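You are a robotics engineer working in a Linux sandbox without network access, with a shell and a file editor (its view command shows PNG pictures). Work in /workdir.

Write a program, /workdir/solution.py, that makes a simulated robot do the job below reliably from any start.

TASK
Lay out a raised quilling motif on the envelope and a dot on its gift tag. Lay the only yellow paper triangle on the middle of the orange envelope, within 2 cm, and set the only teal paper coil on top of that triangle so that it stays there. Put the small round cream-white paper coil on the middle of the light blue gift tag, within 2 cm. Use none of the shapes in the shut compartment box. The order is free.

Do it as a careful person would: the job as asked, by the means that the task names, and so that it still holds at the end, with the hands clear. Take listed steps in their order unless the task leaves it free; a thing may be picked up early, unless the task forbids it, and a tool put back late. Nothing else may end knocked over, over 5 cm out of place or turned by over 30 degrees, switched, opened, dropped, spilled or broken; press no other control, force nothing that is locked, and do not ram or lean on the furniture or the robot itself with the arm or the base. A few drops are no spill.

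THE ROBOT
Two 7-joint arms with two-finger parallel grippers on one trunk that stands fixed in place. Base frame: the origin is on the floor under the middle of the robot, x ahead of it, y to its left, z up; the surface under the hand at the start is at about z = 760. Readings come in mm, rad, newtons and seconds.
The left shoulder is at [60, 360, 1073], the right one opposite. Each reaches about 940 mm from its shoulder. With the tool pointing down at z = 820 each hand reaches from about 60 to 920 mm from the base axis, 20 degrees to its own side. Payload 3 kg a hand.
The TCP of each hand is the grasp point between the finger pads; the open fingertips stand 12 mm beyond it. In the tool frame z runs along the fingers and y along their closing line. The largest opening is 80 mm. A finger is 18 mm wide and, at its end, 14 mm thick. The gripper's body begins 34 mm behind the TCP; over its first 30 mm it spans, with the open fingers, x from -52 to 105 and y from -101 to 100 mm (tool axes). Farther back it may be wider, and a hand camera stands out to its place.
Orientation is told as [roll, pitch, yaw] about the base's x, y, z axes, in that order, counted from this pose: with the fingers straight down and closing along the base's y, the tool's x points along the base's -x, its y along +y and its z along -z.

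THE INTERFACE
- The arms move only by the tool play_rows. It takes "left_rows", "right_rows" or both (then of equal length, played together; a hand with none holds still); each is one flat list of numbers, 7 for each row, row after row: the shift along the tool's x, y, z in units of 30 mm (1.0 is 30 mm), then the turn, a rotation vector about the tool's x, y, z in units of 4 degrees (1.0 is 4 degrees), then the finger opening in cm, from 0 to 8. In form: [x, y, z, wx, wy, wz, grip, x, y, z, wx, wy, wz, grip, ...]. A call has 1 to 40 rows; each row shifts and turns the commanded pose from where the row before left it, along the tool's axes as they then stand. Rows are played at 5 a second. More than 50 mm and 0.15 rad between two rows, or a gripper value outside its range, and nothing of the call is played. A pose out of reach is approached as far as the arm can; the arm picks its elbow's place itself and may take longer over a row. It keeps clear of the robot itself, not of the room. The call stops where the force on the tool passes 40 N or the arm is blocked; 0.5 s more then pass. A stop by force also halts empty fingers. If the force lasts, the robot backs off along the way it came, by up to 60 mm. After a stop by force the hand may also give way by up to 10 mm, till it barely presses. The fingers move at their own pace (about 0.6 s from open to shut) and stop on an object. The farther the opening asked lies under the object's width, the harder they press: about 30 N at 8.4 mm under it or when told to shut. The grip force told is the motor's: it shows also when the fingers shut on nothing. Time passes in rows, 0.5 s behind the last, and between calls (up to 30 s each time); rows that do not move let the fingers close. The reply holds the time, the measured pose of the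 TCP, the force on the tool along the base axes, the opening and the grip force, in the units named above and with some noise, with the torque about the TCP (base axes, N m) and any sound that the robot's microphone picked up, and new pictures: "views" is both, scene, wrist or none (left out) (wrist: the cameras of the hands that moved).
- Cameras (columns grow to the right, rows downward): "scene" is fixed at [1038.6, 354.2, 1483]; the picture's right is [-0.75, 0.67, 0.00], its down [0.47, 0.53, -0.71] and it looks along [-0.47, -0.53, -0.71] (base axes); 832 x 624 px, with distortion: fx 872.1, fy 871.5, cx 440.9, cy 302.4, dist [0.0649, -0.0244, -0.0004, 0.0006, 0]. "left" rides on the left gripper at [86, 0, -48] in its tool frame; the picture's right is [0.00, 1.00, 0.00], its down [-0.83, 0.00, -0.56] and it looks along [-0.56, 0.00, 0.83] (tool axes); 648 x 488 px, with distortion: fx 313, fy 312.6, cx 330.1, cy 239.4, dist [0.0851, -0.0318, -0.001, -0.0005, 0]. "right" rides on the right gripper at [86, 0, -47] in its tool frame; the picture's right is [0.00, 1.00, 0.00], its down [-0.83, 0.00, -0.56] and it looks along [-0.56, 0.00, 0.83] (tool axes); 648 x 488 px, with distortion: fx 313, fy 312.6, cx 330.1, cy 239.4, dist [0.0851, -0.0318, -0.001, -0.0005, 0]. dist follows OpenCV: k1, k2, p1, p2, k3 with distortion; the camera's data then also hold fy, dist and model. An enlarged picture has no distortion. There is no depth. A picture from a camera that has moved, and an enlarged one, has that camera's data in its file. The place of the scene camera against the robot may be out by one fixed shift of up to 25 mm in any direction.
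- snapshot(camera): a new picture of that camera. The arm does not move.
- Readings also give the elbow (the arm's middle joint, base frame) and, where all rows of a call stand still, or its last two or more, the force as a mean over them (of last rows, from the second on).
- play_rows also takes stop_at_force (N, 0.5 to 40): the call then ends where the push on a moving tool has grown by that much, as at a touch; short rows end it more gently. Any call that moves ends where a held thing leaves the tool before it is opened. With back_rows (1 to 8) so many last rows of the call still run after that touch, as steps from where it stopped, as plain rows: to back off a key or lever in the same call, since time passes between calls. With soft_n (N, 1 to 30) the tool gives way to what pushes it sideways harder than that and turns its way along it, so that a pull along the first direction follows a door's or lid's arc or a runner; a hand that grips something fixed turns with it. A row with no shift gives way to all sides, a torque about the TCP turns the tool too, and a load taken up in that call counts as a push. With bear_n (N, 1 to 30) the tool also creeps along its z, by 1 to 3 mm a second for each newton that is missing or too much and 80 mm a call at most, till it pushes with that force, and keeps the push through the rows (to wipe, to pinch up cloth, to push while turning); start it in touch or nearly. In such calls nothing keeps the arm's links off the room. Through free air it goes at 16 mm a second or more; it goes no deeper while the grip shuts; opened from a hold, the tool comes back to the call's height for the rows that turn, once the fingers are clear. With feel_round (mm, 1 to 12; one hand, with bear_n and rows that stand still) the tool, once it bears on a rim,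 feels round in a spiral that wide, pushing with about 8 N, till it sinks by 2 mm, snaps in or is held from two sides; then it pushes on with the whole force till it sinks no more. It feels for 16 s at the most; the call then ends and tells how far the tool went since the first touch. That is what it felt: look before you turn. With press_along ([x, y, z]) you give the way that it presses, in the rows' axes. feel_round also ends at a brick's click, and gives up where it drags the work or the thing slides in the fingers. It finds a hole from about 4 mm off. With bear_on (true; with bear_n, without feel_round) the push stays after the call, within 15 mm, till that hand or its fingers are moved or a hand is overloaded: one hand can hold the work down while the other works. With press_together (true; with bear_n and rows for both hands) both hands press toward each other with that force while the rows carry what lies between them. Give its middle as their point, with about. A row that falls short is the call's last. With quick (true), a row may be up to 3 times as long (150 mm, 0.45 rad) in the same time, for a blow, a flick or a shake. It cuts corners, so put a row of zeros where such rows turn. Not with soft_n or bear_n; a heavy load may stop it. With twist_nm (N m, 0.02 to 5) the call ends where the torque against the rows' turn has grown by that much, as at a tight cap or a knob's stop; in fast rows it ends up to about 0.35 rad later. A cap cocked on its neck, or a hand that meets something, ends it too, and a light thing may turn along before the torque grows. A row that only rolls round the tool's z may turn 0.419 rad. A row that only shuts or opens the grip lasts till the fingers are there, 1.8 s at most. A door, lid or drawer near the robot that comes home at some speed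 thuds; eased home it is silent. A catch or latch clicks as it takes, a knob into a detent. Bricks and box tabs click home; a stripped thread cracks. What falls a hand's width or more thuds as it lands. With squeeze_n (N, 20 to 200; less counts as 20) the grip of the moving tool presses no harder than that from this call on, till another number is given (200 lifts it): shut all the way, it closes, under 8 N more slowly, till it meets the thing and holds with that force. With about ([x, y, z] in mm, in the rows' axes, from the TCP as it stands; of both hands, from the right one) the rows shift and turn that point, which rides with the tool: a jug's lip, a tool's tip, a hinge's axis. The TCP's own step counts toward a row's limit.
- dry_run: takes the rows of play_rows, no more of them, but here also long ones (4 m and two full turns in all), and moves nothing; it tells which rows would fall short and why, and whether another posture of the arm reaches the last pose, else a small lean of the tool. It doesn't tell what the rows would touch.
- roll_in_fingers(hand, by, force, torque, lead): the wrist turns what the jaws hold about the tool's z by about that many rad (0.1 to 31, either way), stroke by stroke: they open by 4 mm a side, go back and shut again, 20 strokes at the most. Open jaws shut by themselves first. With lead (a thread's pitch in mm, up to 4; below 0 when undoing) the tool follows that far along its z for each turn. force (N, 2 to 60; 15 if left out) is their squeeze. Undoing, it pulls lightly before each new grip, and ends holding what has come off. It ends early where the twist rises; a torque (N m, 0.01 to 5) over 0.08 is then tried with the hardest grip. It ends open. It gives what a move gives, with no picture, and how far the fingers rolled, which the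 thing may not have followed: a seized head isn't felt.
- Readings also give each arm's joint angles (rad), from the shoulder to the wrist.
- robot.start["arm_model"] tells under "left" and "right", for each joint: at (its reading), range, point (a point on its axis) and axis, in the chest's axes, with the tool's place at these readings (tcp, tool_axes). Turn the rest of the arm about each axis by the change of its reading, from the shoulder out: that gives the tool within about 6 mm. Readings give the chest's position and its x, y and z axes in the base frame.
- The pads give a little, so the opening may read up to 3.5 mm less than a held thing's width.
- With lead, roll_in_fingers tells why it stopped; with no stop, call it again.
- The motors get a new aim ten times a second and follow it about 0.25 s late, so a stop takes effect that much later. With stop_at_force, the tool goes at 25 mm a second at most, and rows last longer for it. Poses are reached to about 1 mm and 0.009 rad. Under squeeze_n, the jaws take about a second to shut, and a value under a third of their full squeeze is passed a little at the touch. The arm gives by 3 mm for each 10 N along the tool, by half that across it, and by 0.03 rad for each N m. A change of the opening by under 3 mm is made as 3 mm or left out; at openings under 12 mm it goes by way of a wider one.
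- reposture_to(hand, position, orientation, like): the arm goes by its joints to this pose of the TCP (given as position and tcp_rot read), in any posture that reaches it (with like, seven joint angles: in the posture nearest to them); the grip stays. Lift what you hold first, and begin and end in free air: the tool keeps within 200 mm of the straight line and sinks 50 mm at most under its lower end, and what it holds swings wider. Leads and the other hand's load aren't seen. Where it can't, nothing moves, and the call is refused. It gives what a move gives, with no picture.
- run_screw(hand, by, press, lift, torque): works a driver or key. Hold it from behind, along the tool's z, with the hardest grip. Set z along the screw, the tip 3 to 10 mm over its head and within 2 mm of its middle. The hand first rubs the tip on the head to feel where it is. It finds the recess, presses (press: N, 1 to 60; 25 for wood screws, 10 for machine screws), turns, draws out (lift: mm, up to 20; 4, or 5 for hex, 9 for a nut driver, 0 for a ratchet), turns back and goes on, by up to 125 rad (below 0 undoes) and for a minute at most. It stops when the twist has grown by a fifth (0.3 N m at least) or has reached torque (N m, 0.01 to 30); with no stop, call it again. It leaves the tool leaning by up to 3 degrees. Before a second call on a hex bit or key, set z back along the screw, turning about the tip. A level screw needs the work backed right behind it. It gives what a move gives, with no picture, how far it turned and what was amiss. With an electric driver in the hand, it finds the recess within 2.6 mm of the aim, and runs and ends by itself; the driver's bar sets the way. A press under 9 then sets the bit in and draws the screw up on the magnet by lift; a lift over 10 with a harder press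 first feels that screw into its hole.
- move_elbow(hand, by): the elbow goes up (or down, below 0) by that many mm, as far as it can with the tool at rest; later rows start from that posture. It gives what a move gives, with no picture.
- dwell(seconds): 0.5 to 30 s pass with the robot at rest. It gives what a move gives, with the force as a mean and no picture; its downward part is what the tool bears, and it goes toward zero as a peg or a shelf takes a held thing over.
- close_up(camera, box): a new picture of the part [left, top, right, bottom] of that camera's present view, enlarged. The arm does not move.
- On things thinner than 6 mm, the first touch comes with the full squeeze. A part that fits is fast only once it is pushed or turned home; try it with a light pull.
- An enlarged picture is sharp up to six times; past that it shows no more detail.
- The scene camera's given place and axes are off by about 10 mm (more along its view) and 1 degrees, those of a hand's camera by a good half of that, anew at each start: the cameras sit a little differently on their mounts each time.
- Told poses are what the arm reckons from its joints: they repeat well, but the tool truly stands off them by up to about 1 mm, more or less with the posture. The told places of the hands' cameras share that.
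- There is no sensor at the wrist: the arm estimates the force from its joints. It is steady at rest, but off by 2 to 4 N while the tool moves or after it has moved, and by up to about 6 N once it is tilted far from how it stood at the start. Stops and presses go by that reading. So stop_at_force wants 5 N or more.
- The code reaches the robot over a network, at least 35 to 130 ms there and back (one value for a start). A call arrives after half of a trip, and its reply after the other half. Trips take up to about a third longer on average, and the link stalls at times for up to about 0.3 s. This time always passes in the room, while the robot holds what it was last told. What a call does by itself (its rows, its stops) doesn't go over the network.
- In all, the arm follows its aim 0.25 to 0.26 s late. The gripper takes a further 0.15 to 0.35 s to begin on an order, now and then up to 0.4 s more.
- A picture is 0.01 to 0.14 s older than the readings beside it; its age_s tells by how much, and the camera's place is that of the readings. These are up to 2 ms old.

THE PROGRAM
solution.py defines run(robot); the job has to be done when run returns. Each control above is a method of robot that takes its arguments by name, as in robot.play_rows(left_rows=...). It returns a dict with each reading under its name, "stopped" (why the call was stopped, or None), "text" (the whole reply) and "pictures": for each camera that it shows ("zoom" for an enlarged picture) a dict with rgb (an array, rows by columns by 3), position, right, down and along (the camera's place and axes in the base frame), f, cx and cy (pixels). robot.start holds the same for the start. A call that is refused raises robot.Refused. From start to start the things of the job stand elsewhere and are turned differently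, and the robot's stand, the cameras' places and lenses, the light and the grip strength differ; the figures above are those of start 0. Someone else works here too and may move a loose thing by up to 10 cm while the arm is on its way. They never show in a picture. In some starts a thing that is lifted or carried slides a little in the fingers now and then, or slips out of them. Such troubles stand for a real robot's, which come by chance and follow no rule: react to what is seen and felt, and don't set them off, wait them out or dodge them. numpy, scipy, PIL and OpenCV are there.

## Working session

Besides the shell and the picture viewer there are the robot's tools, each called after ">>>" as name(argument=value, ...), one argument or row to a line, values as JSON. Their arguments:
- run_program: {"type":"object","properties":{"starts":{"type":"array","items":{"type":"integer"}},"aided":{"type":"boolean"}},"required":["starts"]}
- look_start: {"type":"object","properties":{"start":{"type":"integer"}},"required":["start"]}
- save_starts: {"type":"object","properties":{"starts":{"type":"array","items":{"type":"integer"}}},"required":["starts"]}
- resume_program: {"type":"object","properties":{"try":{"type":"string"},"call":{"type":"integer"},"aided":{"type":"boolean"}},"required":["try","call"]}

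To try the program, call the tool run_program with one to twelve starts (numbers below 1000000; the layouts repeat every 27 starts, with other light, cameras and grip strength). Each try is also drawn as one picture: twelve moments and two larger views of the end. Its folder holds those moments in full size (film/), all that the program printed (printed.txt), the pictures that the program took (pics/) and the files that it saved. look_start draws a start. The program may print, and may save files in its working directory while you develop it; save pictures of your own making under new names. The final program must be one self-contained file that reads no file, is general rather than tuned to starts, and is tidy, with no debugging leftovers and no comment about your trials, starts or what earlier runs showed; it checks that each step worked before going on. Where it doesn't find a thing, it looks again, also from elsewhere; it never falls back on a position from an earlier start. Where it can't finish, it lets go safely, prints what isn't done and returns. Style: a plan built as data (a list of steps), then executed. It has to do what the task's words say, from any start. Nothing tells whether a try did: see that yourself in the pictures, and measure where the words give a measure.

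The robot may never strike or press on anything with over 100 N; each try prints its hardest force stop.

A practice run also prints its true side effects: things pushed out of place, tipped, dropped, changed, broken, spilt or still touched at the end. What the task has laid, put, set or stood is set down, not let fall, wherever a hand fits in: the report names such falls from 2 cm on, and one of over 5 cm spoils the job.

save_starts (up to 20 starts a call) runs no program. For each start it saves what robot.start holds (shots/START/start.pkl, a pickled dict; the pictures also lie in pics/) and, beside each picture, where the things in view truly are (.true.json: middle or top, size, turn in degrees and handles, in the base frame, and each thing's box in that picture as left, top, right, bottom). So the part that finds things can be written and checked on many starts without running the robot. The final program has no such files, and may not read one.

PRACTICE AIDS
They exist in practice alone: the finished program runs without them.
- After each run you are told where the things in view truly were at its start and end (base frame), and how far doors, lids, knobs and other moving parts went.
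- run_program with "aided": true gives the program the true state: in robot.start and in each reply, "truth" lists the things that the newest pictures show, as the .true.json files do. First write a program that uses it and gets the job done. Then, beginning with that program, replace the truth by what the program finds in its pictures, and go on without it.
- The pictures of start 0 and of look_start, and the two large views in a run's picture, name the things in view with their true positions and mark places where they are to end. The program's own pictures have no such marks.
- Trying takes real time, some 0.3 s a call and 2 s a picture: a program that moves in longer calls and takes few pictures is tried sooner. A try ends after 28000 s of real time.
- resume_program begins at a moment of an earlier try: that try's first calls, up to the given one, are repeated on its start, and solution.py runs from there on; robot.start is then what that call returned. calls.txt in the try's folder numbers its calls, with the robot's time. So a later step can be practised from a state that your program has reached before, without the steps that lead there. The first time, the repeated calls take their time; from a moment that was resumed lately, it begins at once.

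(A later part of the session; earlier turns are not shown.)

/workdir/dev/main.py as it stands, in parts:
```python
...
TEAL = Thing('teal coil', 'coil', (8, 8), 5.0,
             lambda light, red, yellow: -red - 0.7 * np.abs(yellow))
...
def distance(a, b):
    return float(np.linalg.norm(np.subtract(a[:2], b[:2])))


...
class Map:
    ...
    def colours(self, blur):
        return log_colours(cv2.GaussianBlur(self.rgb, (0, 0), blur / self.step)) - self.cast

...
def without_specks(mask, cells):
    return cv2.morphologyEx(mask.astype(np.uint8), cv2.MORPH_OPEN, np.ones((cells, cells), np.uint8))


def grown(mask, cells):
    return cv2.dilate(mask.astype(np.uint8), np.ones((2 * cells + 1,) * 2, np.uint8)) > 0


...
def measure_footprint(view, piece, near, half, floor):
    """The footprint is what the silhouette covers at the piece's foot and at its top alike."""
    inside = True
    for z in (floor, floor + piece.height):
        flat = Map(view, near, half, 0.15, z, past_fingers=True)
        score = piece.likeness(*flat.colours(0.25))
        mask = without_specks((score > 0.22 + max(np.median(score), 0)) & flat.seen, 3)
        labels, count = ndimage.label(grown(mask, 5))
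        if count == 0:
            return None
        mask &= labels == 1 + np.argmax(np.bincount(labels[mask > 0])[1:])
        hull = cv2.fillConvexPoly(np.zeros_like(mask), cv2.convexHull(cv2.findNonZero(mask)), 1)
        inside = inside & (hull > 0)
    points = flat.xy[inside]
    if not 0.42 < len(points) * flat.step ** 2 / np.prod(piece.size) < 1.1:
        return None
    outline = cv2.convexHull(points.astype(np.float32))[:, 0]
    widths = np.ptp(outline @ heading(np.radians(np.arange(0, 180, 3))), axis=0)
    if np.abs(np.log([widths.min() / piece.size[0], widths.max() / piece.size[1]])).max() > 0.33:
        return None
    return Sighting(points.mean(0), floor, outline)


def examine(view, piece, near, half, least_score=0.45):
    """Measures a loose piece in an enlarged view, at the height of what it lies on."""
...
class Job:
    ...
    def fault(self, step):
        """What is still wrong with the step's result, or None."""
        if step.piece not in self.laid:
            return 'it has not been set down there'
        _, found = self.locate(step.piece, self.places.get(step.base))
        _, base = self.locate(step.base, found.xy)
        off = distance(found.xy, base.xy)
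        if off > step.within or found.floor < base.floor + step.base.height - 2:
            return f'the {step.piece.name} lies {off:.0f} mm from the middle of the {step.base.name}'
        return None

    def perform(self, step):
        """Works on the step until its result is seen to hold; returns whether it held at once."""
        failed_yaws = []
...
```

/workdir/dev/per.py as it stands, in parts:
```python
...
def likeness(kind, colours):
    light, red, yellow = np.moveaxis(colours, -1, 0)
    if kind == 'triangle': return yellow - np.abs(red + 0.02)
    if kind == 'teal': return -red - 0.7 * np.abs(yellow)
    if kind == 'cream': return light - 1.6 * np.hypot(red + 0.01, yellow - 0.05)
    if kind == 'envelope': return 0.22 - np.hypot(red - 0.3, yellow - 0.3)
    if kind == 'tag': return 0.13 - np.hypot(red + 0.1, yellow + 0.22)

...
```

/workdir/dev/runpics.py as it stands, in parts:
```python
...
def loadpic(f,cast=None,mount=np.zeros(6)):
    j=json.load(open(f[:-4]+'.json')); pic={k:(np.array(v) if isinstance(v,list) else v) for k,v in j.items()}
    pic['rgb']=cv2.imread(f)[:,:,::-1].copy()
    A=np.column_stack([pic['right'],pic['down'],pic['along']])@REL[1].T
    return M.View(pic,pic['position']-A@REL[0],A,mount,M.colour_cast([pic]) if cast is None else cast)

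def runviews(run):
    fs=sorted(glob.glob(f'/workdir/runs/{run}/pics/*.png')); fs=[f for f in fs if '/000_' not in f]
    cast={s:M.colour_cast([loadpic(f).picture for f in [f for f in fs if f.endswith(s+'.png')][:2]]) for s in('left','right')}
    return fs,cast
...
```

View /tmp/a.png

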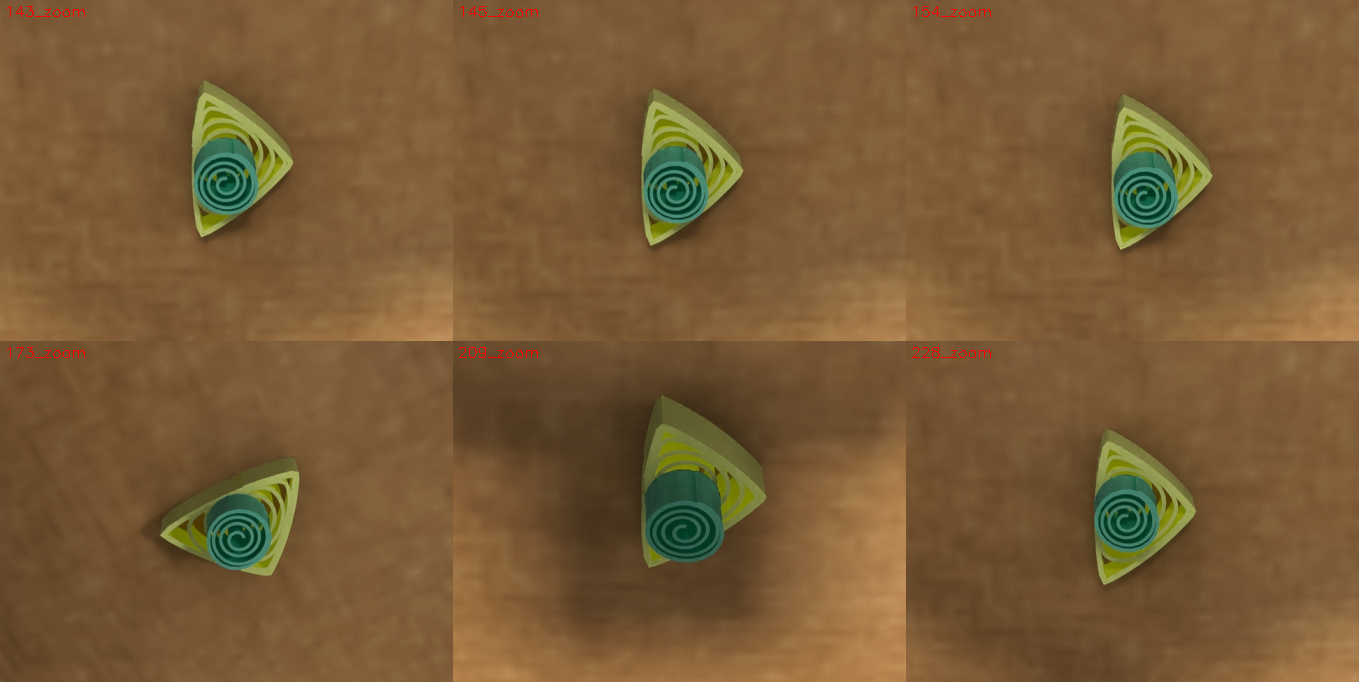

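```bash
cd /workdir && for f in $(grep -l 'slipped' runs/01[0-9]_*/log.txt); do echo $f; grep -B7 'RAISED.*slipped' $f | grep -v RAISED | cut -c1-170; done
```

```text
runs/011_start12/log.txt
    #175 close_up left
examine [view teal coil [496.4 288.4] 24 0.27] => S([496.5 288.4],760.0)
    #176 left [496.5 288.6 780.2] yaw 0.00 w 19.4 0.0 F [-0.6  0.1  1.4]  t 293.2
    #177 left [496.5 288.  772.1] yaw 0.00 w 19.4 0.1 F [0.1 0.1 1.6] stopped in row 21 (left hand): the force t 297.9
    #178 left [495.4 288.4 773.3] yaw 0.00 w 19.4 0.0 F [-0.2  0.   0.7]  t 299.1
    #179 left [495.4 288.4 773.2] yaw 0.00 w 7.8 5.7 F [-0.3  0.1  0.5]  t 305.3
    #180 left [495.9 288.8 807.1] yaw 0.00 w 0.0 0.1 F [-0.4  0.8 -1. ] stopped in row 7 (left hand): the held t t 307.1
runs/011_start5/log.txt
    #106 right [486.5 -31.8 773.4] yaw -0.00 w 18.7 0.0 F [ 1.   1.9 -0.5]  t 186.7
    #107 right [486.5 -31.8 773.4] yaw -0.00 w 7.8 4.8 F [ 0.9  1.8 -0.5]  t 192.9
    #108 right [487.  -31.8 806.7] yaw -0.00 w 7.8 4.9 F [ 1.1  1.3 -2. ]  t 194.8
      * teal [487.0, -31.0, 763.0] -> [487.0, -31.0, 796.0] yaw 50.0 tilt 0
pick [ right teal coil S([486.8 -31.9],760.0) []] => None
    #109 right [649.8 -73.5 807.5] yaw 0.00 w 4.1 0.1 F [-0.4  1.2 -1. ] stopped in row 13 (right hand): the held t 198.1
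      * teal [487.0, -31.0, 796.0] -> [621.0, -67.0, 764.0] yaw 50.0 tilt 0
runs/013_start111/log.txt
    #70 left [611.9 119.1 773.3] yaw -0.30 w 26.0 0.0 F [ 0.4 -0.1  1.2]  t 128.4
    #71 left [611.9 119.  773.3] yaw -0.30 w 12.0 17.6 F [ 0.3 -0.1  1.3]  t 130.4
    #72 left [611.7 119.1 806.6] yaw -0.30 w 12.0 17.1 F [0.2 0.5 0.5]  t 132.4
      * tri [611.0, 121.0, 763.0] -> [610.0, 122.0, 796.0] yaw 139.0 tilt 0
pick [ left yellow triangle S([612.  120.8],760.0) []] => None
    #73 left [711.3  32.6 807.4] yaw -0.09 w 9.2 0.1 F [1.1 0.4 1. ] stopped in row 10 (left hand): the held thing left the tool; the commanded  t 134.9
      * tri [610.0, 122.0, 796.0] -> [689.0, 53.0, 763.0] yaw 148.0 tilt 0
runs/013_start119/log.txt
    #95 left [561.6  57.4 773.6] yaw -0.00 w 19.9 0.1 F [2.5 0.1 1. ]  t 173.8
    #96 left [561.6  57.2 773.6] yaw 0.00 w 6.5 18.5 F [2.  0.7 0.1]  t 175.6
    #97 left [561.3  57.4 807.1] yaw 0.00 w 6.5 24.0 F [ 2.  -0.4  0.2]  t 177.7
      * teal [562.0, 57.0, 763.0] -> [562.0, 57.0, 796.0] yaw 122.0 tilt 0
pick [ left teal coil S([561.5  57.5],760.0) []] => None
    #98 left [661.   68.3 807.3] yaw 0.00 w 4.6 0.0 F [ 0.6 -0.3  3.2] stopped in row 8 (left hand): the held thing left the tool; the commanded p t 179.7
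      * teal [562.0, 57.0, 796.0] -> [650.0, 66.0, 762.0] yaw 117.0 tilt 0
```

```bash
cd /workdir && python3 - <<'E'
s=open('dev/main.py').read()
old='''        score = piece.likeness(*flat.colours(0.25))
        mask = without_specks((score > 0.22 + max(np.median(score), 0)) & flat.seen, 3)
        labels, count = ndimage.label(grown(mask, 5))
        if count == 0:
            return None
        mask &= labels'''
new='''        colours = flat.colours(0.25)
        score = piece.likeness(*colours)
        mask = without_specks((score > 0.22 + max(np.median(score), 0)) & flat.seen, 3)
        if not mask.any():
            return None
        under_coil = without_specks(TEAL.likeness(*colours) > 0.25, 3)
        labels, _ = ndimage.label(grown(mask | under_coil, 5))
        mask &= labels'''
assert old in s
s=s.replace(old,new)
old='''        off = distance(found.xy, base.xy)
        if off > step.within or found.floor < base.floor + step.base.height - 2:
            return f'the {step.piece.name} lies {off:.0f} mm from the middle of the {step.base.name}'
        return None
'''
new='''        off = distance(found.xy, base.xy)
        if off > step.within:
            return f'the {step.piece.name} lies {off:.0f} mm from the middle of the {step.base.name}'
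        if found.floor < base.floor + step.base.height - 2:
            return f'the {step.piece.name} is not on top of the {step.base.name}'
        return None
'''
assert old in s
s=s.replace(old,new)
open('dev/main.py','w').write(s)
E
cd dev && python3 - <<'E'
from runpics import *
import re
run='013_start122'
fs,cast=runviews(run)
L=open(f'../runs/{run}/log.txt').read()
print([l for l in L.splitlines() if l.startswith('fit_mount')][0][-120:])
for n in (143,145,154,173,176,178,182,204,209,228,230):
    v=loadpic(f'../runs/{run}/pics/{n}_zoom.png',cast['right'])
    r=M.examine(v,M.TRIANGLE,np.array([744.,-48]),30); t=M.examine(v,M.TEAL,np.array([744.,-48]),30)
    print(n,r and (r.xy,r.floor),t and (t.xy,t.floor))
E
```

```text
2.78 765.00] [506.54 -184.94 765.00] [507.02 -186.38 765.00]]] => [[ 0.1 -3.6 -5.9 -0.  -0.   0. ] [ 510.2 -189.9] 0.07]
143 (array([741.47, -44.17]), np.float64(761.0)) (array([741.54, -44.91]), np.float64(766.0))
145 (array([741.56, -44.46]), np.float64(761.0)) (array([741.63, -45.18]), np.float64(766.0))
154 (array([741.25, -44.39]), np.float64(761.0)) (array([741.31, -45.1 ]), np.float64(766.0))
173 (array([739.93, -49.07]), np.float64(761.0)) (array([740.04, -49.86]), np.float64(766.0))
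176 (array([741.66, -44.39]), np.float64(761.0)) (array([741.71, -45.18]), np.float64(766.0))
178 (array([741.38, -44.38]), np.float64(761.0)) (array([741.38, -45.14]), np.float64(766.0))
182 (array([741.41, -44.41]), np.float64(761.0)) (array([741.4 , -45.15]), np.float64(766.0))
204 (array([739.79, -48.99]), np.float64(761.0)) (array([739.94, -49.82]), np.float64(766.0))
209 (array([738.74, -44.49]), np.float64(761.0)) (array([738.69, -45.11]), np.float64(766.0))
228 (array([741.61, -44.6 ]), np.float64(761.0)) (array([740.23, -45.52]), np.float64(766.0))
230 None None
```

```bash
cd /workdir && cat dev/main.py dev/shim.py > solution.py
```

```text
(no output)
```

>>> run_program(
  starts=[125,126,127,128,129,130,131,132,133,134],
  aided=true,
)

```text
start 125: the program ran to its end; ended at 246 s after 140 calls; force stops 0; side effects: none; picture: runs/014_start125/film.png
truly, at the start (base frame, mm): quilled triangle middle [427.0, 109.0, 762.0], turned -28.0 degrees; gift envelope middle [700.0, 50.0, 760.0], turned -91.0 degrees; quilled coil middle [565.0, 74.0, 762.0], turned -15.0 degrees; quilled coil middle [494.0, -72.0, 762.0], turned 142.0 degrees; gift tag middle [649.0, -168.0, 760.0], turned -130.0 degrees; craft glue tip cap middle [670.0, -250.0, 767.0], turned -90.0 degrees; quilled triangle middle [671.0, 193.0, 762.0], turned -90.0 degrees; craft glue bottle middle [628.0, -15.0, 772.0], turned -20.0 degrees; tweezer leg middle [664.0, 444.0, 765.0], turned to -0.0 degrees (shut 0.0, open 6.0); craft tweezers middle [670.0, 444.0, 765.0], turned -78.0 degrees; orange envelope end middle [701.0, 124.0, 760.0], turned to 0.1 degrees (shut 0.0, open 70.0); orange envelope flap middle [699.0, -34.0, 760.0], turned to -0.0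 degrees (shut 0.0, open 178.0); gift tag middle [740.0, -350.0, 760.0], turned -82.0 degrees; orange envelope end middle [699.0, -24.0, 761.0], turned to -0.6 degrees (shut 0.0, open 70.0); craft glue nozzle middle [643.0, 28.0, 772.0], turned -20.0 degrees; quilled triangle middle [773.0, 417.0, 766.0], turned -90.0 degrees
truly, at the end (base frame, mm): quilled triangle middle [700.0, 49.0, 764.0], turned -26.0 degrees; gift envelope middle [700.0, 50.0, 760.0], turned -91.0 degrees; quilled coil middle [698.0, 50.0, 769.0], turned -11.0 degrees; quilled coil middle [649.0, -169.0, 763.0], turned 135.0 degrees; gift tag middle [649.0, -168.0, 760.0], turned -130.0 degrees; tweezer leg middle [664.0, 444.0, 765.0], turned to -0.0 degrees (shut 0.0, open 6.0); green envelope end middle [646.0, -529.0, 760.0], turned to 0.1 degrees (shut 0.0, open 70.0); craft tweezers middle [670.0, 444.0, 765.0], turned -78.0 degrees; gift envelope middle [720.0, -525.0, 760.0], turned 3.0 degrees; craft glue tip cap middle [670.0, -250.0, 767.0], turned -90.0 degrees; gift tag middle [740.0, -350.0, 760.0], turned -82.0 degrees; quilled triangle middle [775.0, 444.0, 766.0], turned -90.0 degrees; quilled triangle middle [775.0, 481.0, 766.0], turned -90.0 degrees; quilled triangle middle [773.0, 417.0, 766.0], turned -90.0 degrees; quilled triangle middle [777.0, 508.0, 766.0], turned -90.0 degrees; quilled triangle middle [671.0, 193.0, 762.0], turned -90.0 degrees
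truly, parts that move: tweezer leg turns from 0 (shut) to 6 (open) degrees: -0 at the start, -0 to -0 on the way, -0 at the end; orange envelope end turns from 0 (shut) to 70 (open) degrees: 0.1 at the start, 0 to 0.1 on the way, 0.1 at the end; orange envelope flap turns from 0 (shut) to 178 (open) degrees: -0 at the start, -0 to -0 on the way, -0 at the end; orange envelope end turns from 0 (shut) to 70 (open) degrees: -0.6 at the start, -1.1 to -0.6 on the way, -0.6 at the end; orange envelope end turns from 0 (shut) to 70 (open) degrees: 0.1 at the start, -0.6 to 0.1 on the way, -0.6 at the end; green envelope end turns from 0 (shut) to 70 (open) degrees: 0.1 at the start, 0.1 to 0.1 on the way, 0.1 at the end; green envelope end turns from 0 (shut) to 70 (open) degrees: 0.1 at the start, 0.1 to 0.1 on the way, 0.1 at the end; green envelope end turns from 0 (shut) to 70 (open) degrees: -0.6 at the start, -0.6 to -0.6 on the way, -0.6 at the end
Setback: the teal coil slipped out of the fingers.
Done: the motif is on the envelope and the dot is on the tag.
calls 140

start 126: the program ran to its end; ended at 230 s after 130 calls; force stops 0; side effects: none; picture: runs/014_start126/film.png
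truly, at the start (base frame, mm): quilled triangle middle [530.0, 158.0, 762.0], turned -90.0 degrees; gift envelope middle [650.0, 0.0, 760.0], turned -91.0 degrees; quilled coil middle [568.0, 175.0, 762.0], turned -81.0 degrees; quilled coil middle [452.0, -117.0, 762.0], turned 132.0 degrees; gift tag middle [637.0, -177.0, 760.0], turned -59.0 degrees; tweezer leg middle [614.0, 394.0, 765.0], turned to -0.0 degrees (shut 0.0, open 6.0); craft tweezers middle [620.0, 394.0, 765.0], turned -78.0 degrees; craft glue bottle middle [578.0, -65.0, 772.0], turned -20.0 degrees; quilled triangle middle [723.0, 367.0, 766.0], turned -90.0 degrees; quilled triangle middle [621.0, 143.0, 762.0], turned -90.0 degrees; craft glue tip cap middle [620.0, -300.0, 767.0], turned -90.0 degrees; quilled triangle middle [725.0, 394.0, 766.0], turned -90.0 degrees; quilled triangle middle [748.0, 365.0, 766.0], turned -90.0 degrees; craft glue nozzle middle [593.0, -22.0, 772.0], turned -20.0 degrees; quilled triangle middle [725.0, 431.0, 766.0], turned -90.0 degrees; orange envelope flap middle [649.0, -84.0, 760.0], turned to -0.0 degrees (shut 0.0, open 178.0)
truly, at the end (base frame, mm): quilled triangle middle [652.0, -2.0, 764.0], turned -24.0 degrees; gift envelope middle [650.0, 0.0, 760.0], turned -91.0 degrees; quilled coil middle [650.0, -1.0, 769.0], turned -58.0 degrees; quilled coil middle [636.0, -179.0, 763.0], turned 131.0 degrees; gift tag middle [637.0, -177.0, 760.0], turned -59.0 degrees; craft tweezers middle [620.0, 394.0, 765.0], turned -78.0 degrees; tweezer leg middle [614.0, 394.0, 765.0], turned to -0.0 degrees (shut 0.0, open 6.0); green envelope end middle [596.0, -579.0, 760.0], turned to 0.1 degrees (shut 0.0, open 70.0); craft glue tip cap middle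 [620.0, -300.0, 767.0], turned -90.0 degrees; gift tag middle [690.0, -400.0, 760.0], turned -82.0 degrees; gift envelope middle [670.0, -575.0, 760.0], turned 3.0 degrees; compartment box lid middle [768.0, 445.0, 783.0], turned to -0.0 degrees (shut 0.0, open 115.0); compartment box middle [772.0, 445.0, 772.0], turned -90.0 degrees; green envelope end middle [744.0, -571.0, 761.0], turned to -0.6 degrees (shut 0.0, open 70.0); quilled triangle middle [621.0, 143.0, 762.0], turned -90.0 degrees
truly, parts that move: tweezer leg turns from 0 (shut) to 6 (open) degrees: -0 at the start, -0 to -0 on the way, -0 at the end; orange envelope flap turns from 0 (shut) to 178 (open) degrees: -0 at the start, -0 to -0 on the way, -0 at the end; green envelope end turns from 0 (shut) to 70 (open) degrees: 0.1 at the start, 0.1 to 0.1 on the way, 0.1 at the end; compartment box lid turns from 0 (shut) to 115 (open) degrees: -0 at the start, -0 to -0 on the way, -0 at the end; green envelope end turns from 0 (shut) to 70 (open) degrees: 0.1 at the start, 0.1 to 0.1 on the way, 0.1 at the end; orange envelope end turns from 0 (shut) to 70 (open) degrees: 0.1 at the start, -0.6 to 0.1 on the way, -0.6 at the end; green envelope end turns from 0 (shut) to 70 (open) degrees: -0.6 at the start, -0.6 to -0.6 on the way, -0.6 at the end; orange envelope end turns from 0 (shut) to 70 (open) degrees: -0.6 at the start, -0.6 to -0.6 on the way, -0.6 at the end
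Done: the motif is on the envelope and the dot is on the tag.
calls 130

start 127: the program ran to its end; ended at 254 s after 138 calls; force stops 0; side effects: none; picture: runs/014_start127/film.png
truly, at the start (base frame, mm): quilled triangle middle [520.0, 106.0, 762.0], turned 33.0 degrees; gift envelope middle [650.0, -50.0, 760.0], turned -91.0 degrees; quilled coil middle [552.0, 68.0, 762.0], turned -91.0 degrees; quilled coil middle [488.0, -121.0, 762.0], turned -114.0 degrees; gift tag middle [621.0, -428.0, 760.0], turned -84.0 degrees; craft glue tip cap middle [620.0, -350.0, 767.0], turned -90.0 degrees; quilled triangle middle [621.0, 93.0, 762.0], turned -90.0 degrees; craft glue nozzle middle [593.0, -72.0, 772.0], turned -20.0 degrees; orange envelope end middle [651.0, 24.0, 760.0], turned to 0.1 degrees (shut 0.0, open 70.0); craft glue bottle middle [578.0, -115.0, 772.0], turned -20.0 degrees; orange envelope flap middle [649.0, -134.0, 760.0], turned to -0.0 degrees (shut 0.0, open 178.0); gift tag middle [690.0, -450.0, 760.0], turned -82.0 degrees; orange envelope end middle [649.0, -124.0, 761.0], turned to -0.6 degrees (shut 0.0, open 70.0); quilled triangle middle [703.0, -34.0, 762.0], turned -90.0 degrees; quilled triangle middle [723.0, -4.0, 762.0], turned -90.0 degrees; quilled triangle middle [744.0, -22.0, 762.0], turned -90.0 degrees
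truly, at the end (base frame, mm): quilled triangle middle [651.0, -49.0, 764.0], turned -21.0 degrees; gift envelope middle [650.0, -49.0, 760.0], turned -91.0 degrees; quilled coil middle [648.0, -50.0, 769.0], turned -79.0 degrees; quilled coil middle [621.0, -427.0, 763.0], turned -148.0 degrees; gift tag middle [621.0, -428.0, 760.0], turned -84.0 degrees; craft glue tip cap middle [620.0, -350.0, 767.0], turned -90.0 degrees; green envelope end middle [596.0, -629.0, 760.0], turned to 0.1 degrees (shut 0.0, open 70.0); gift tag middle [690.0, -450.0, 760.0], turned -82.0 degrees; gift envelope middle [670.0, -625.0, 760.0], turned 3.0 degrees; compartment box lid middle [768.0, 395.0, 783.0], turned to -0.0 degrees (shut 0.0, open 115.0); compartment box middle [772.0, 395.0, 772.0], turned -90.0 degrees; green envelope end middle [744.0, -621.0, 761.0], turned to -0.6 degrees (shut 0.0, open 70.0); craft glue bottle middle [578.0, -115.0, 772.0], turned -20.0 degrees; orange envelope flap middle [649.0, -133.0, 760.0], turned to -0.0 degrees (shut 0.0, open 178.0)
truly, parts that move: orange envelope end turns from 0 (shut) to 70 (open) degrees: 0.1 at the start, 0 to 0.1 on the way, 0 at the end; orange envelope flap turns from 0 (shut) to 178 (open) degrees: -0 at the start, -0 to -0 on the way, -0 at the end; orange envelope end turns from 0 (shut) to 70 (open) degrees: -0.6 at the start, -1.1 to -0.6 on the way, -1.1 at the end; green envelope end turns from 0 (shut) to 70 (open) degrees: 0.1 at the start, 0.1 to 0.1 on the way, 0.1 at the end; green envelope end turns from 0 (shut) to 70 (open) degrees: 0.1 at the start, 0.1 to 0.1 on the way, 0.1 at the end; tweezer leg turns from 0 (shut) to 6 (open) degrees: -0 at the start, -0 to -0 on the way, -0 at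 the end; orange envelope end turns from 0 (shut) to 70 (open) degrees: 0.1 at the start, -0.6 to 0.1 on the way, -0.6 at the end; green envelope end turns from 0 (shut) to 70 (open) degrees: -0.6 at the start, -0.6 to -0.6 on the way, -0.6 at the end
Done: the motif is on the envelope and the dot is on the tag.
calls 138

start 128: the program ran to its end; ended at 238 s after 130 calls; force stops 0; side effects: none; picture: runs/014_start128/film.png
truly, at the start (base frame, mm): quilled triangle middle [452.0, 71.0, 762.0], turned 105.0 degrees; gift envelope middle [700.0, 0.0, 760.0], turned -91.0 degrees; quilled coil middle [547.0, 82.0, 762.0], turned -112.0 degrees; quilled coil middle [477.0, -113.0, 762.0], turned -130.0 degrees; gift tag middle [623.0, -180.0, 760.0], turned 68.0 degrees; craft glue tip cap middle [670.0, -300.0, 767.0], turned -90.0 degrees; quilled triangle middle [671.0, 143.0, 762.0], turned -90.0 degrees; tweezer leg middle [664.0, 394.0, 765.0], turned to -0.0 degrees (shut 0.0, open 6.0); craft tweezers middle [670.0, 394.0, 765.0], turned -78.0 degrees; craft glue bottle middle [628.0, -65.0, 772.0], turned -20.0 degrees; gift tag middle [740.0, -400.0, 760.0], turned -82.0 degrees; orange envelope end middle [701.0, 74.0, 760.0], turned to 0.1 degrees (shut 0.0, open 70.0); orange envelope flap middle [699.0, -84.0, 760.0], turned to -0.0 degrees (shut 0.0, open 178.0); orange envelope end middle [699.0, -74.0, 761.0], turned to -0.6 degrees (shut 0.0, open 70.0); craft glue nozzle middle [643.0, -22.0, 772.0], turned -20.0 degrees; quilled triangle middle [773.0, 367.0, 766.0], turned -90.0 degrees
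truly, at the end (base frame, mm): quilled triangle middle [698.0, 0.0, 764.0], turned 157.0 degrees; gift envelope middle [700.0, 0.0, 760.0], turned -91.0 degrees; quilled coil middle [699.0, -1.0, 769.0], turned -111.0 degrees; quilled coil middle [622.0, -180.0, 763.0], turned -131.0 degrees; gift tag middle [623.0, -180.0, 760.0], turned 68.0 degrees; tweezer leg middle [664.0, 394.0, 765.0], turned to -0.0 degrees (shut 0.0, open 6.0); craft tweezers middle [670.0, 394.0, 765.0], turned -78.0 degrees; green envelope end middle [646.0, -579.0, 760.0], turned to 0.1 degrees (shut 0.0, open 70.0); craft glue tip cap middle [670.0, -300.0, 767.0], turned -90.0 degrees; gift tag middle [740.0, -400.0, 760.0], turned -82.0 degrees; gift envelope middle [720.0, -575.0, 760.0], turned 3.0 degrees; quilled triangle middle [775.0, 394.0, 766.0], turned -90.0 degrees; quilled triangle middle [773.0, 367.0, 766.0], turned -90.0 degrees; compartment box lid middle [818.0, 445.0, 783.0], turned to -0.0 degrees (shut 0.0, open 115.0); quilled triangle middle [798.0, 365.0, 766.0], turned -90.0 degrees; green envelope end middle [794.0, -571.0, 761.0], turned to -0.6 degrees (shut 0.0, open 70.0)
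truly, parts that move: tweezer leg turns from 0 (shut) to 6 (open) degrees: -0 at the start, -0 to -0 on the way, -0 at the end; orange envelope end turns from 0 (shut) to 70 (open) degrees: 0.1 at the start, 0 to 0.1 on the way, 0.1 at the end; orange envelope flap turns from 0 (shut) to 178 (open) degrees: -0 at the start, -0 to -0 on the way, -0 at the end; orange envelope end turns from 0 (shut) to 70 (open) degrees: -0.6 at the start, -1.1 to -0.6 on the way, -0.6 at the end; green envelope end turns from 0 (shut) to 70 (open) degrees: 0.1 at the start, -0.6 to 0.1 on the way, -0.6 at the end; orange envelope end turns from 0 (shut) to 70 (open) degrees: 0.1 at the start, -0.6 to 0.1 on the way, -0.6 at the end; green envelope end turns from 0 (shut) to 70 (open) degrees: 0.1 at the start, 0.1 to 0.1 on the way, 0.1 at the end; green envelope end turns from 0 (shut) to 70 (open) degrees: -0.6 at the start, -0.6 to -0.6 on the way, -0.6 at the end
Done: the motif is on the envelope and the dot is on the tag.
calls 130

start 129: the program ran to its end; ended at 260 s after 132 calls; force stops 0; side effects: none; picture: runs/014_start129/film.png
truly, at the start (base frame, mm): quilled triangle middle [560.0, 124.0, 762.0], turned 169.0 degrees; gift envelope middle [700.0, 0.0, 760.0], turned -91.0 degrees; quilled coil middle [562.0, 17.0, 762.0], turned 32.0 degrees; quilled coil middle [501.0, -117.0, 762.0], turned 13.0 degrees; gift tag middle [706.0, -170.0, 760.0], turned -88.0 degrees; tweezer leg middle [664.0, 394.0, 765.0], turned to -0.0 degrees (shut 0.0, open 6.0); craft tweezers middle [670.0, 394.0, 765.0], turned -78.0 degrees; quilled triangle middle [671.0, 143.0, 762.0], turned -90.0 degrees; craft glue bottle middle [628.0, -65.0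, 772.0], turned -20.0 degrees; quilled triangle middle [773.0, 367.0, 766.0], turned -90.0 degrees; craft glue tip cap middle [670.0, -300.0, 767.0], turned -90.0 degrees; craft glue nozzle middle [643.0, -22.0, 772.0], turned -20.0 degrees; quilled triangle middle [775.0, 394.0, 766.0], turned -90.0 degrees; quilled triangle middle [798.0, 365.0, 766.0], turned -90.0 degrees; orange envelope end middle [701.0, 74.0, 760.0], turned to 0.1 degrees (shut 0.0, open 70.0); quilled triangle middle [775.0, 431.0, 766.0], turned -90.0 degrees
truly, at the end (base frame, mm): quilled triangle middle [701.0, 0.0, 764.0], turned 158.0 degrees; gift envelope middle [700.0, 0.0, 760.0], turned -91.0 degrees; quilled coil middle [701.0, 0.0, 769.0], turned 32.0 degrees; quilled coil middle [706.0, -170.0, 763.0], turned 14.0 degrees; gift tag middle [706.0, -170.0, 760.0], turned -88.0 degrees; green envelope end middle [646.0, -579.0, 760.0], turned to 0.1 degrees (shut 0.0, open 70.0); craft glue tip cap middle [670.0, -300.0, 767.0], turned -90.0 degrees; gift tag middle [740.0, -400.0, 760.0], turned -82.0 degrees; gift envelope middle [720.0, -575.0, 760.0], turned 3.0 degrees; green envelope end middle [794.0, -571.0, 761.0], turned to -0.6 degrees (shut 0.0, open 70.0); compartment box middle [822.0, 445.0, 772.0], turned -90.0 degrees; quilled triangle middle [671.0, 143.0, 762.0], turned -90.0 degrees
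truly, parts that move: tweezer leg turns from 0 (shut) to 6 (open) degrees: -0 at the start, -0 to -0 on the way, -0 at the end; orange envelope end turns from 0 (shut) to 70 (open) degrees: 0.1 at the start, -0.6 to 0.1 on the way, -0.6 at the end; green envelope end turns from 0 (shut) to 70 (open) degrees: 0.1 at the start, 0.1 to 0.1 on the way, 0.1 at the end; green envelope end turns from 0 (shut) to 70 (open) degrees: 0.1 at the start, 0.1 to 0.1 on the way, 0.1 at the end; green envelope end turns from 0 (shut) to 70 (open) degrees: -0.6 at the start, -0.6 to -0.6 on the way, -0.6 at the end; orange envelope flap turns from 0 (shut) to 178 (open) degrees: -0 at the start, -0 to -0 on the way, -0 at the end; orange envelope end turns from 0 (shut) to 70 (open) degrees: -0.6 at the start, -0.6 to -0.6 on the way, -0.6 at the end; orange envelope end turns from 0 (shut) to 70 (open) degrees: 0.1 at the start, 0 to 0.1 on the way, 0.1 at the end
Done: the motif is on the envelope and the dot is on the tag.
calls 132

start 130: the program ran to its end; ended at 225 s after 129 calls; force stops 0; side effects: none; picture: runs/014_start130/film.png
truly, at the start (base frame, mm): quilled triangle middle [563.0, 112.0, 762.0], turned -130.0 degrees; gift envelope middle [750.0, 50.0, 760.0], turned -91.0 degrees; quilled coil middle [603.0, 209.0, 762.0], turned 122.0 degrees; quilled coil middle [456.0, -141.0, 762.0], turned -10.0 degrees; gift tag middle [673.0, -161.0, 760.0], turned 173.0 degrees; craft glue tip cap middle [720.0, -250.0, 767.0], turned -90.0 degrees; quilled triangle middle [721.0, 193.0, 762.0], turned -90.0 degrees; gift tag middle [790.0, -350.0, 760.0], turned -82.0 degrees; craft glue bottle middle [678.0, -15.0, 772.0], turned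 -20.0 degrees; orange envelope end middle [751.0, 124.0, 760.0], turned to 0.1 degrees (shut 0.0, open 70.0); craft glue nozzle middle [693.0, 28.0, 772.0], turned -20.0 degrees; green envelope end middle [696.0, -529.0, 760.0], turned to 0.1 degrees (shut 0.0, open 70.0); tweezer leg middle [714.0, 444.0, 765.0], turned to -0.0 degrees (shut 0.0, open 6.0); orange envelope flap middle [749.0, -34.0, 760.0], turned to -0.0 degrees (shut 0.0, open 178.0); craft tweezers middle [720.0, 444.0, 765.0], turned -78.0 degrees; orange envelope end middle [749.0, -24.0, 761.0], turned to -0.6 degrees (shut 0.0, open 70.0)
truly, at the end (base frame, mm): quilled triangle middle [748.0, 50.0, 764.0], turned 159.0 degrees; gift envelope middle [750.0, 50.0, 760.0], turned -91.0 degrees; quilled coil middle [749.0, 49.0, 769.0], turned 118.0 degrees; quilled coil middle [674.0, -161.0, 763.0], turned -9.0 degrees; gift tag middle [673.0, -161.0, 760.0], turned 173.0 degrees; green envelope end middle [696.0, -529.0, 760.0], turned to 0.1 degrees (shut 0.0, open 70.0); gift envelope middle [770.0, -525.0, 760.0], turned 3.0 degrees; craft glue tip cap middle [720.0, -250.0, 767.0], turned -90.0 degrees; gift tag middle [790.0, -350.0, 760.0], turned -82.0 degrees; quilled triangle middle [721.0, 193.0, 762.0], turned -90.0 degrees
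truly, parts that move: orange envelope end turns from 0 (shut) to 70 (open) degrees: 0.1 at the start, 0 to 0.1 on the way, 0.1 at the end; green envelope end turns from 0 (shut) to 70 (open) degrees: 0.1 at the start, 0.1 to 0.1 on the way, 0.1 at the end; tweezer leg turns from 0 (shut) to 6 (open) degrees: -0 at the start, -0 to -0 on the way, -0 at the end; orange envelope flap turns from 0 (shut) to 178 (open) degrees: -0 at the start, -0 to -0 on the way, -0 at the end; orange envelope end turns from 0 (shut) to 70 (open) degrees: -0.6 at the start, -0.6 to -0.6 on the way, -0.6 at the end; orange envelope end turns from 0 (shut) to 70 (open) degrees: 0.1 at the start, -0.6 to 0.1 on the way, -0.6 at the end; orange envelope end turns from 0 (shut) to 70 (open) degrees: -1.1 at the start, -1.1 to -0.6 on the way, -0.6 at the end
Done: the motif is on the envelope and the dot is on the tag.
calls 129

start 131: the program ran to its end; ended at 224 s after 130 calls; force stops 0; side effects: none; picture: runs/014_start131/film.png
truly, at the start (base frame, mm): quilled triangle middle [530.0, 208.0, 762.0], turned -90.0 degrees; gift envelope middle [650.0, 50.0, 760.0], turned -91.0 degrees; quilled coil middle [556.0, 252.0, 762.0], turned -115.0 degrees; quilled coil middle [390.0, -112.0, 762.0], turned 73.0 degrees; gift tag middle [581.0, -163.0, 760.0], turned 42.0 degrees; quilled triangle middle [621.0, 193.0, 762.0], turned -90.0 degrees; craft glue tip cap middle [620.0, -250.0, 767.0], turned -90.0 degrees; orange envelope end middle [651.0, 124.0, 760.0], turned to 0.1 degrees (shut 0.0, open 70.0); tweezer leg middle [614.0, 444.0, 765.0], turned to -0.0 degrees (shut 0.0, open 6.0); craft tweezers middle [620.0, 444.0, 765.0], turned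 -78.0 degrees; craft glue bottle middle [578.0, -15.0, 772.0], turned -20.0 degrees; quilled triangle middle [724.0, 417.0, 766.0], turned -90.0 degrees; gift tag middle [690.0, -350.0, 760.0], turned -82.0 degrees; orange envelope flap middle [649.0, -34.0, 760.0], turned to -0.0 degrees (shut 0.0, open 178.0); quilled triangle middle [748.0, 415.0, 766.0], turned -90.0 degrees; quilled triangle middle [725.0, 444.0, 766.0], turned -90.0 degrees
truly, at the end (base frame, mm): quilled triangle middle [652.0, 49.0, 764.0], turned -26.0 degrees; gift envelope middle [650.0, 50.0, 760.0], turned -91.0 degrees; quilled coil middle [650.0, 49.0, 769.0], turned -36.0 degrees; quilled coil middle [581.0, -163.0, 763.0], turned 72.0 degrees; gift tag middle [581.0, -163.0, 760.0], turned 42.0 degrees; green envelope end middle [596.0, -529.0, 760.0], turned to 0.1 degrees (shut 0.0, open 70.0); gift envelope middle [670.0, -525.0, 760.0], turned 3.0 degrees; craft glue tip cap middle [620.0, -250.0, 767.0], turned -90.0 degrees; gift tag middle [690.0, -350.0, 760.0], turned -82.0 degrees; green envelope end middle [744.0, -521.0, 761.0], turned to -0.6 degrees (shut 0.0, open 70.0); quilled triangle middle [621.0, 193.0, 762.0], turned -90.0 degrees; compartment box middle [772.0, 495.0, 772.0], turned -90.0 degrees
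truly, parts that move: orange envelope end turns from 0 (shut) to 70 (open) degrees: 0.1 at the start, -0.6 to 0.1 on the way, -0.6 at the end; tweezer leg turns from 0 (shut) to 6 (open) degrees: -0 at the start, -0 to -0 on the way, -0 at the end; orange envelope flap turns from 0 (shut) to 178 (open) degrees: -0 at the start, -0 to -0 on the way, -0 at the end; green envelope end turns from 0 (shut) to 70 (open) degrees: 0.1 at the start, 0.1 to 0.1 on the way, 0.1 at the end; green envelope end turns from 0 (shut) to 70 (open) degrees: 0.1 at the start, 0.1 to 0.1 on the way, 0.1 at the end; green envelope end turns from 0 (shut) to 70 (open) degrees: -0.6 at the start, -0.6 to -0.6 on the way, -0.6 at the end; orange envelope end turns from 0 (shut) to 70 (open) degrees: 0.1 at the start, 0 to 0.1 on the way, 0.1 at the end; orange envelope end turns from 0 (shut) to 70 (open) degrees: -0.6 at the start, -1.1 to -0.6 on the way, -0.6 at the end
Done: the motif is on the envelope and the dot is on the tag.
calls 130

start 132: the program ran to its end; ended at 234 s after 140 calls; force stops 0; side effects: none; picture: runs/014_start132/film.png
truly, at the start (base frame, mm): quilled triangle middle [516.0, 90.0, 762.0], turned -83.0 degrees; gift envelope middle [750.0, 0.0, 760.0], turned -91.0 degrees; quilled coil middle [620.0, 33.0, 762.0], turned -40.0 degrees; quilled coil middle [600.0, -69.0, 762.0], turned 21.0 degrees; gift tag middle [755.0, -196.0, 760.0], turned -46.0 degrees; craft glue tip cap middle [720.0, -300.0, 767.0], turned -90.0 degrees; craft glue bottle middle [678.0, -65.0, 772.0], turned -20.0 degrees; quilled triangle middle [721.0, 143.0, 762.0], turned -90.0 degrees; orange envelope flap middle [749.0, -84.0, 760.0],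 turned to -0.0 degrees (shut 0.0, open 178.0); craft glue nozzle middle [693.0, -22.0, 772.0], turned -20.0 degrees; orange envelope end middle [749.0, -74.0, 761.0], turned to -0.6 degrees (shut 0.0, open 70.0); orange envelope end middle [751.0, 74.0, 760.0], turned to 0.1 degrees (shut 0.0, open 70.0); gift tag middle [790.0, -400.0, 760.0], turned -82.0 degrees; tweezer leg middle [714.0, 394.0, 765.0], turned to -0.0 degrees (shut 0.0, open 6.0); quilled triangle middle [850.0, -50.0, 763.0], turned -90.0 degrees; quilled triangle middle [803.0, 16.0, 762.0], turned -90.0 degrees
truly, at the end (base frame, mm): quilled triangle middle [751.0, 0.0, 764.0], turned -25.0 degrees; gift envelope middle [750.0, 0.0, 760.0], turned -91.0 degrees; quilled coil middle [749.0, 1.0, 769.0], turned -36.0 degrees; quilled coil middle [755.0, -195.0, 763.0], turned 21.0 degrees; gift tag middle [755.0, -196.0, 760.0], turned -46.0 degrees; tweezer leg middle [714.0, 394.0, 765.0], turned to -0.0 degrees (shut 0.0, open 6.0); craft tweezers middle [720.0, 394.0, 765.0], turned -78.0 degrees; green envelope end middle [696.0, -579.0, 760.0], turned to 0.1 degrees (shut 0.0, open 70.0); craft glue tip cap middle [720.0, -300.0, 767.0], turned -90.0 degrees; felt pen middle [726.0, 613.0, 765.0], turned -16.0 degrees; gift envelope middle [770.0, -575.0, 760.0], turned 3.0 degrees; gift tag middle [790.0, -400.0, 760.0], turned -82.0 degrees; pen cap middle [778.0, 598.0, 765.0], turned -16.0 degrees; quilled triangle middle [827.0, 458.0, 766.0], turned -90.0 degrees; quilled triangle middle [825.0, 394.0, 766.0], turned -90.0 degrees; quilled triangle middle [824.0, 521.0, 766.0], turned -90.0 degrees
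truly, parts that move: orange envelope flap turns from 0 (shut) to 178 (open) degrees: -0 at the start, -0 to -0 on the way, -0 at the end; orange envelope end turns from 0 (shut) to 70 (open) degrees: -0.6 at the start, -1.1 to -0.6 on the way, -0.6 at the end; orange envelope end turns from 0 (shut) to 70 (open) degrees: 0.1 at the start, 0 to 0.1 on the way, 0.1 at the end; tweezer leg turns from 0 (shut) to 6 (open) degrees: -0 at the start, -0 to -0 on the way, -0 at the end; green envelope end turns from 0 (shut) to 70 (open) degrees: 0.1 at the start, 0.1 to 0.1 on the way, 0.1 at the end; orange envelope end turns from 0 (shut) to 70 (open) degrees: 0.1 at the start, -0.6 to 0.1 on the way, -0.6 at the end; orange envelope end turns from 0 (shut) to 70 (open) degrees: -1.1 at the start, -1.1 to -0.6 on the way, -0.6 at the end
Setback: the teal coil is no longer where it was.
Done: the motif is on the envelope and the dot is on the tag.
calls 140

start 133: the program ran to its end; ended at 230 s after 127 calls; force stops 0; side effects: none; picture: runs/014_start133/film.png
truly, at the start (base frame, mm): quilled triangle middle [368.0, 110.0, 762.0], turned -176.0 degrees; gift envelope middle [650.0, 50.0, 760.0], turned -91.0 degrees; quilled coil middle [464.0, 102.0, 762.0], turned 115.0 degrees; quilled coil middle [405.0, -90.0, 762.0], turned -138.0 degrees; gift tag middle [637.0, -122.0, 760.0], turned 161.0 degrees; quilled triangle middle [621.0, 193.0, 762.0], turned -90.0 degrees; orange envelope end middle [651.0, 124.0, 760.0], turned to 0.1 degrees (shut 0.0, open 70.0); quilled triangle middle [724.0, 95.0, 762.0], turned -90.0 degrees; quilled triangle middle [703.0, 66.0, 762.0], turned -90.0 degrees; quilled triangle middle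 [744.0, 78.0, 762.0], turned -90.0 degrees; craft glue nozzle middle [593.0, 28.0, 772.0], turned -20.0 degrees; quilled triangle middle [724.0, 417.0, 766.0], turned -90.0 degrees; quilled triangle middle [753.0, 55.0, 762.0], turned -90.0 degrees; tweezer leg middle [614.0, 444.0, 765.0], turned to -0.0 degrees (shut 0.0, open 6.0); quilled triangle middle [748.0, 415.0, 766.0], turned -90.0 degrees; craft glue tip cap middle [620.0, -250.0, 767.0], turned -90.0 degrees
truly, at the end (base frame, mm): quilled triangle middle [648.0, 49.0, 764.0], turned 156.0 degrees; gift envelope middle [650.0, 50.0, 760.0], turned -91.0 degrees; quilled coil middle [648.0, 49.0, 769.0], turned 114.0 degrees; quilled coil middle [635.0, -123.0, 763.0], turned -136.0 degrees; gift tag middle [637.0, -122.0, 760.0], turned 161.0 degrees; green envelope end middle [596.0, -529.0, 760.0], turned to 0.1 degrees (shut 0.0, open 70.0); gift envelope middle [670.0, -525.0, 760.0], turned 3.0 degrees; craft glue tip cap middle [620.0, -250.0, 767.0], turned -90.0 degrees; gift tag middle [690.0, -350.0, 760.0], turned -82.0 degrees; green envelope end middle [744.0, -521.0, 761.0], turned to -0.6 degrees (shut 0.0, open 70.0); quilled triangle middle [621.0, 193.0, 762.0], turned -90.0 degrees
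truly, parts that move: orange envelope end turns from 0 (shut) to 70 (open) degrees: 0.1 at the start, -0.6 to 0.1 on the way, -0.6 at the end; tweezer leg turns from 0 (shut) to 6 (open) degrees: -0 at the start, -0 to -0 on the way, -0 at the end; green envelope end turns from 0 (shut) to 70 (open) degrees: 0.1 at the start, 0.1 to 0.1 on the way, 0.1 at the end; green envelope end turns from 0 (shut) to 70 (open) degrees: 0.1 at the start, 0.1 to 0.1 on the way, 0.1 at the end; green envelope end turns from 0 (shut) to 70 (open) degrees: -0.6 at the start, -0.6 to -0.6 on the way, -0.6 at the end; orange envelope end turns from 0 (shut) to 70 (open) degrees: 0.1 at the start, 0 to 0.1 on the way, 0.1 at the end; orange envelope end turns from 0 (shut) to 70 (open) degrees: -0.6 at the start, -1.1 to -0.6 on the way, -0.6 at the end; orange envelope flap turns from 0 (shut) to 178 (open) degrees: -0 at the start, -0 to -0 on the way, -0 at the end
Done: the motif is on the envelope and the dot is on the tag.
calls 127

start 134: the program ran to its end; ended at 243 s after 130 calls; force stops 0; side effects: none; picture: runs/014_start134/film.png
truly, at the start (base frame, mm): quilled triangle middle [425.0, 163.0, 762.0], turned 57.0 degrees; gift envelope middle [650.0, 0.0, 760.0], turned -91.0 degrees; quilled coil middle [500.0, 50.0, 762.0], turned -90.0 degrees; quilled coil middle [433.0, -120.0, 762.0], turned 49.0 degrees; gift tag middle [718.0, -201.0, 760.0], turned -34.0 degrees; tweezer leg middle [614.0, 394.0, 765.0], turned to -0.0 degrees (shut 0.0, open 6.0); craft tweezers middle [620.0, 394.0, 765.0], turned -78.0 degrees; craft glue tip cap middle [620.0, -300.0, 767.0], turned -90.0 degrees; quilled triangle middle [723.0, 367.0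, 766.0], turned -90.0 degrees; quilled triangle middle [621.0, 143.0, 762.0], turned -90.0 degrees; quilled triangle middle [725.0, 394.0, 766.0], turned -90.0 degrees; quilled triangle middle [748.0, 365.0, 766.0], turned -90.0 degrees; gift tag middle [690.0, -400.0, 760.0], turned -82.0 degrees; quilled triangle middle [725.0, 431.0, 766.0], turned -90.0 degrees; quilled coil middle [788.0, 372.0, 766.0], turned -90.0 degrees; quilled triangle middle [727.0, 458.0, 766.0], turned -90.0 degrees
truly, at the end (base frame, mm): quilled triangle middle [652.0, -1.0, 764.0], turned -23.0 degrees; gift envelope middle [650.0, 0.0, 760.0], turned -91.0 degrees; quilled coil middle [651.0, -1.0, 769.0], turned -90.0 degrees; quilled coil middle [718.0, -202.0, 763.0], turned 49.0 degrees; gift tag middle [718.0, -201.0, 760.0], turned -34.0 degrees; craft tweezers middle [620.0, 394.0, 765.0], turned -78.0 degrees; tweezer leg middle [614.0, 394.0, 765.0], turned to -0.0 degrees (shut 0.0, open 6.0); green envelope end middle [596.0, -579.0, 760.0], turned to 0.1 degrees (shut 0.0, open 70.0); craft glue tip cap middle [620.0, -300.0, 767.0], turned -90.0 degrees; felt pen middle [626.0, 613.0, 765.0], turned -16.0 degrees; gift tag middle [690.0, -400.0, 760.0], turned -82.0 degrees; gift envelope middle [670.0, -575.0, 760.0], turned 3.0 degrees; pen cap middle [678.0, 598.0, 765.0], turned -16.0 degrees; quilled triangle middle [752.0, 456.0, 766.0], turned -90.0 degrees; compartment box lid middle [768.0, 445.0, 783.0], turned to -0.0 degrees (shut 0.0, open 115.0); quilled triangle middle [753.0, 524.0, 766.0], turned -90.0 degrees
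truly, parts that move: tweezer leg turns from 0 (shut) to 6 (open) degrees: -0 at the start, -0 to -0 on the way, -0 at the end; compartment box lid turns from 0 (shut) to 115 (open) degrees: -0 at the start, -0 to -0 on the way, -0 at the end; green envelope end turns from 0 (shut) to 70 (open) degrees: 0.1 at the start, 0.1 to 0.1 on the way, 0.1 at the end; orange envelope end turns from 0 (shut) to 70 (open) degrees: 0.1 at the start, -0.6 to 0.1 on the way, -0.6 at the end; green envelope end turns from 0 (shut) to 70 (open) degrees: -0.6 at the start, -0.6 to -0.6 on the way, -0.6 at the end; green envelope end turns from 0 (shut) to 70 (open) degrees: 0.1 at the start, 0.1 to 0.1 on the way, 0.1 at the end; orange envelope flap turns from 0 (shut) to 178 (open) degrees: -0 at the start, -0 to -0 on the way, -0 at the end; orange envelope end turns from 0 (shut) to 70 (open) degrees: -0.6 at the start, -1.1 to -0.6 on the way, -0.6 at the end
Done: the motif is on the envelope and the dot is on the tag.
calls 130
```

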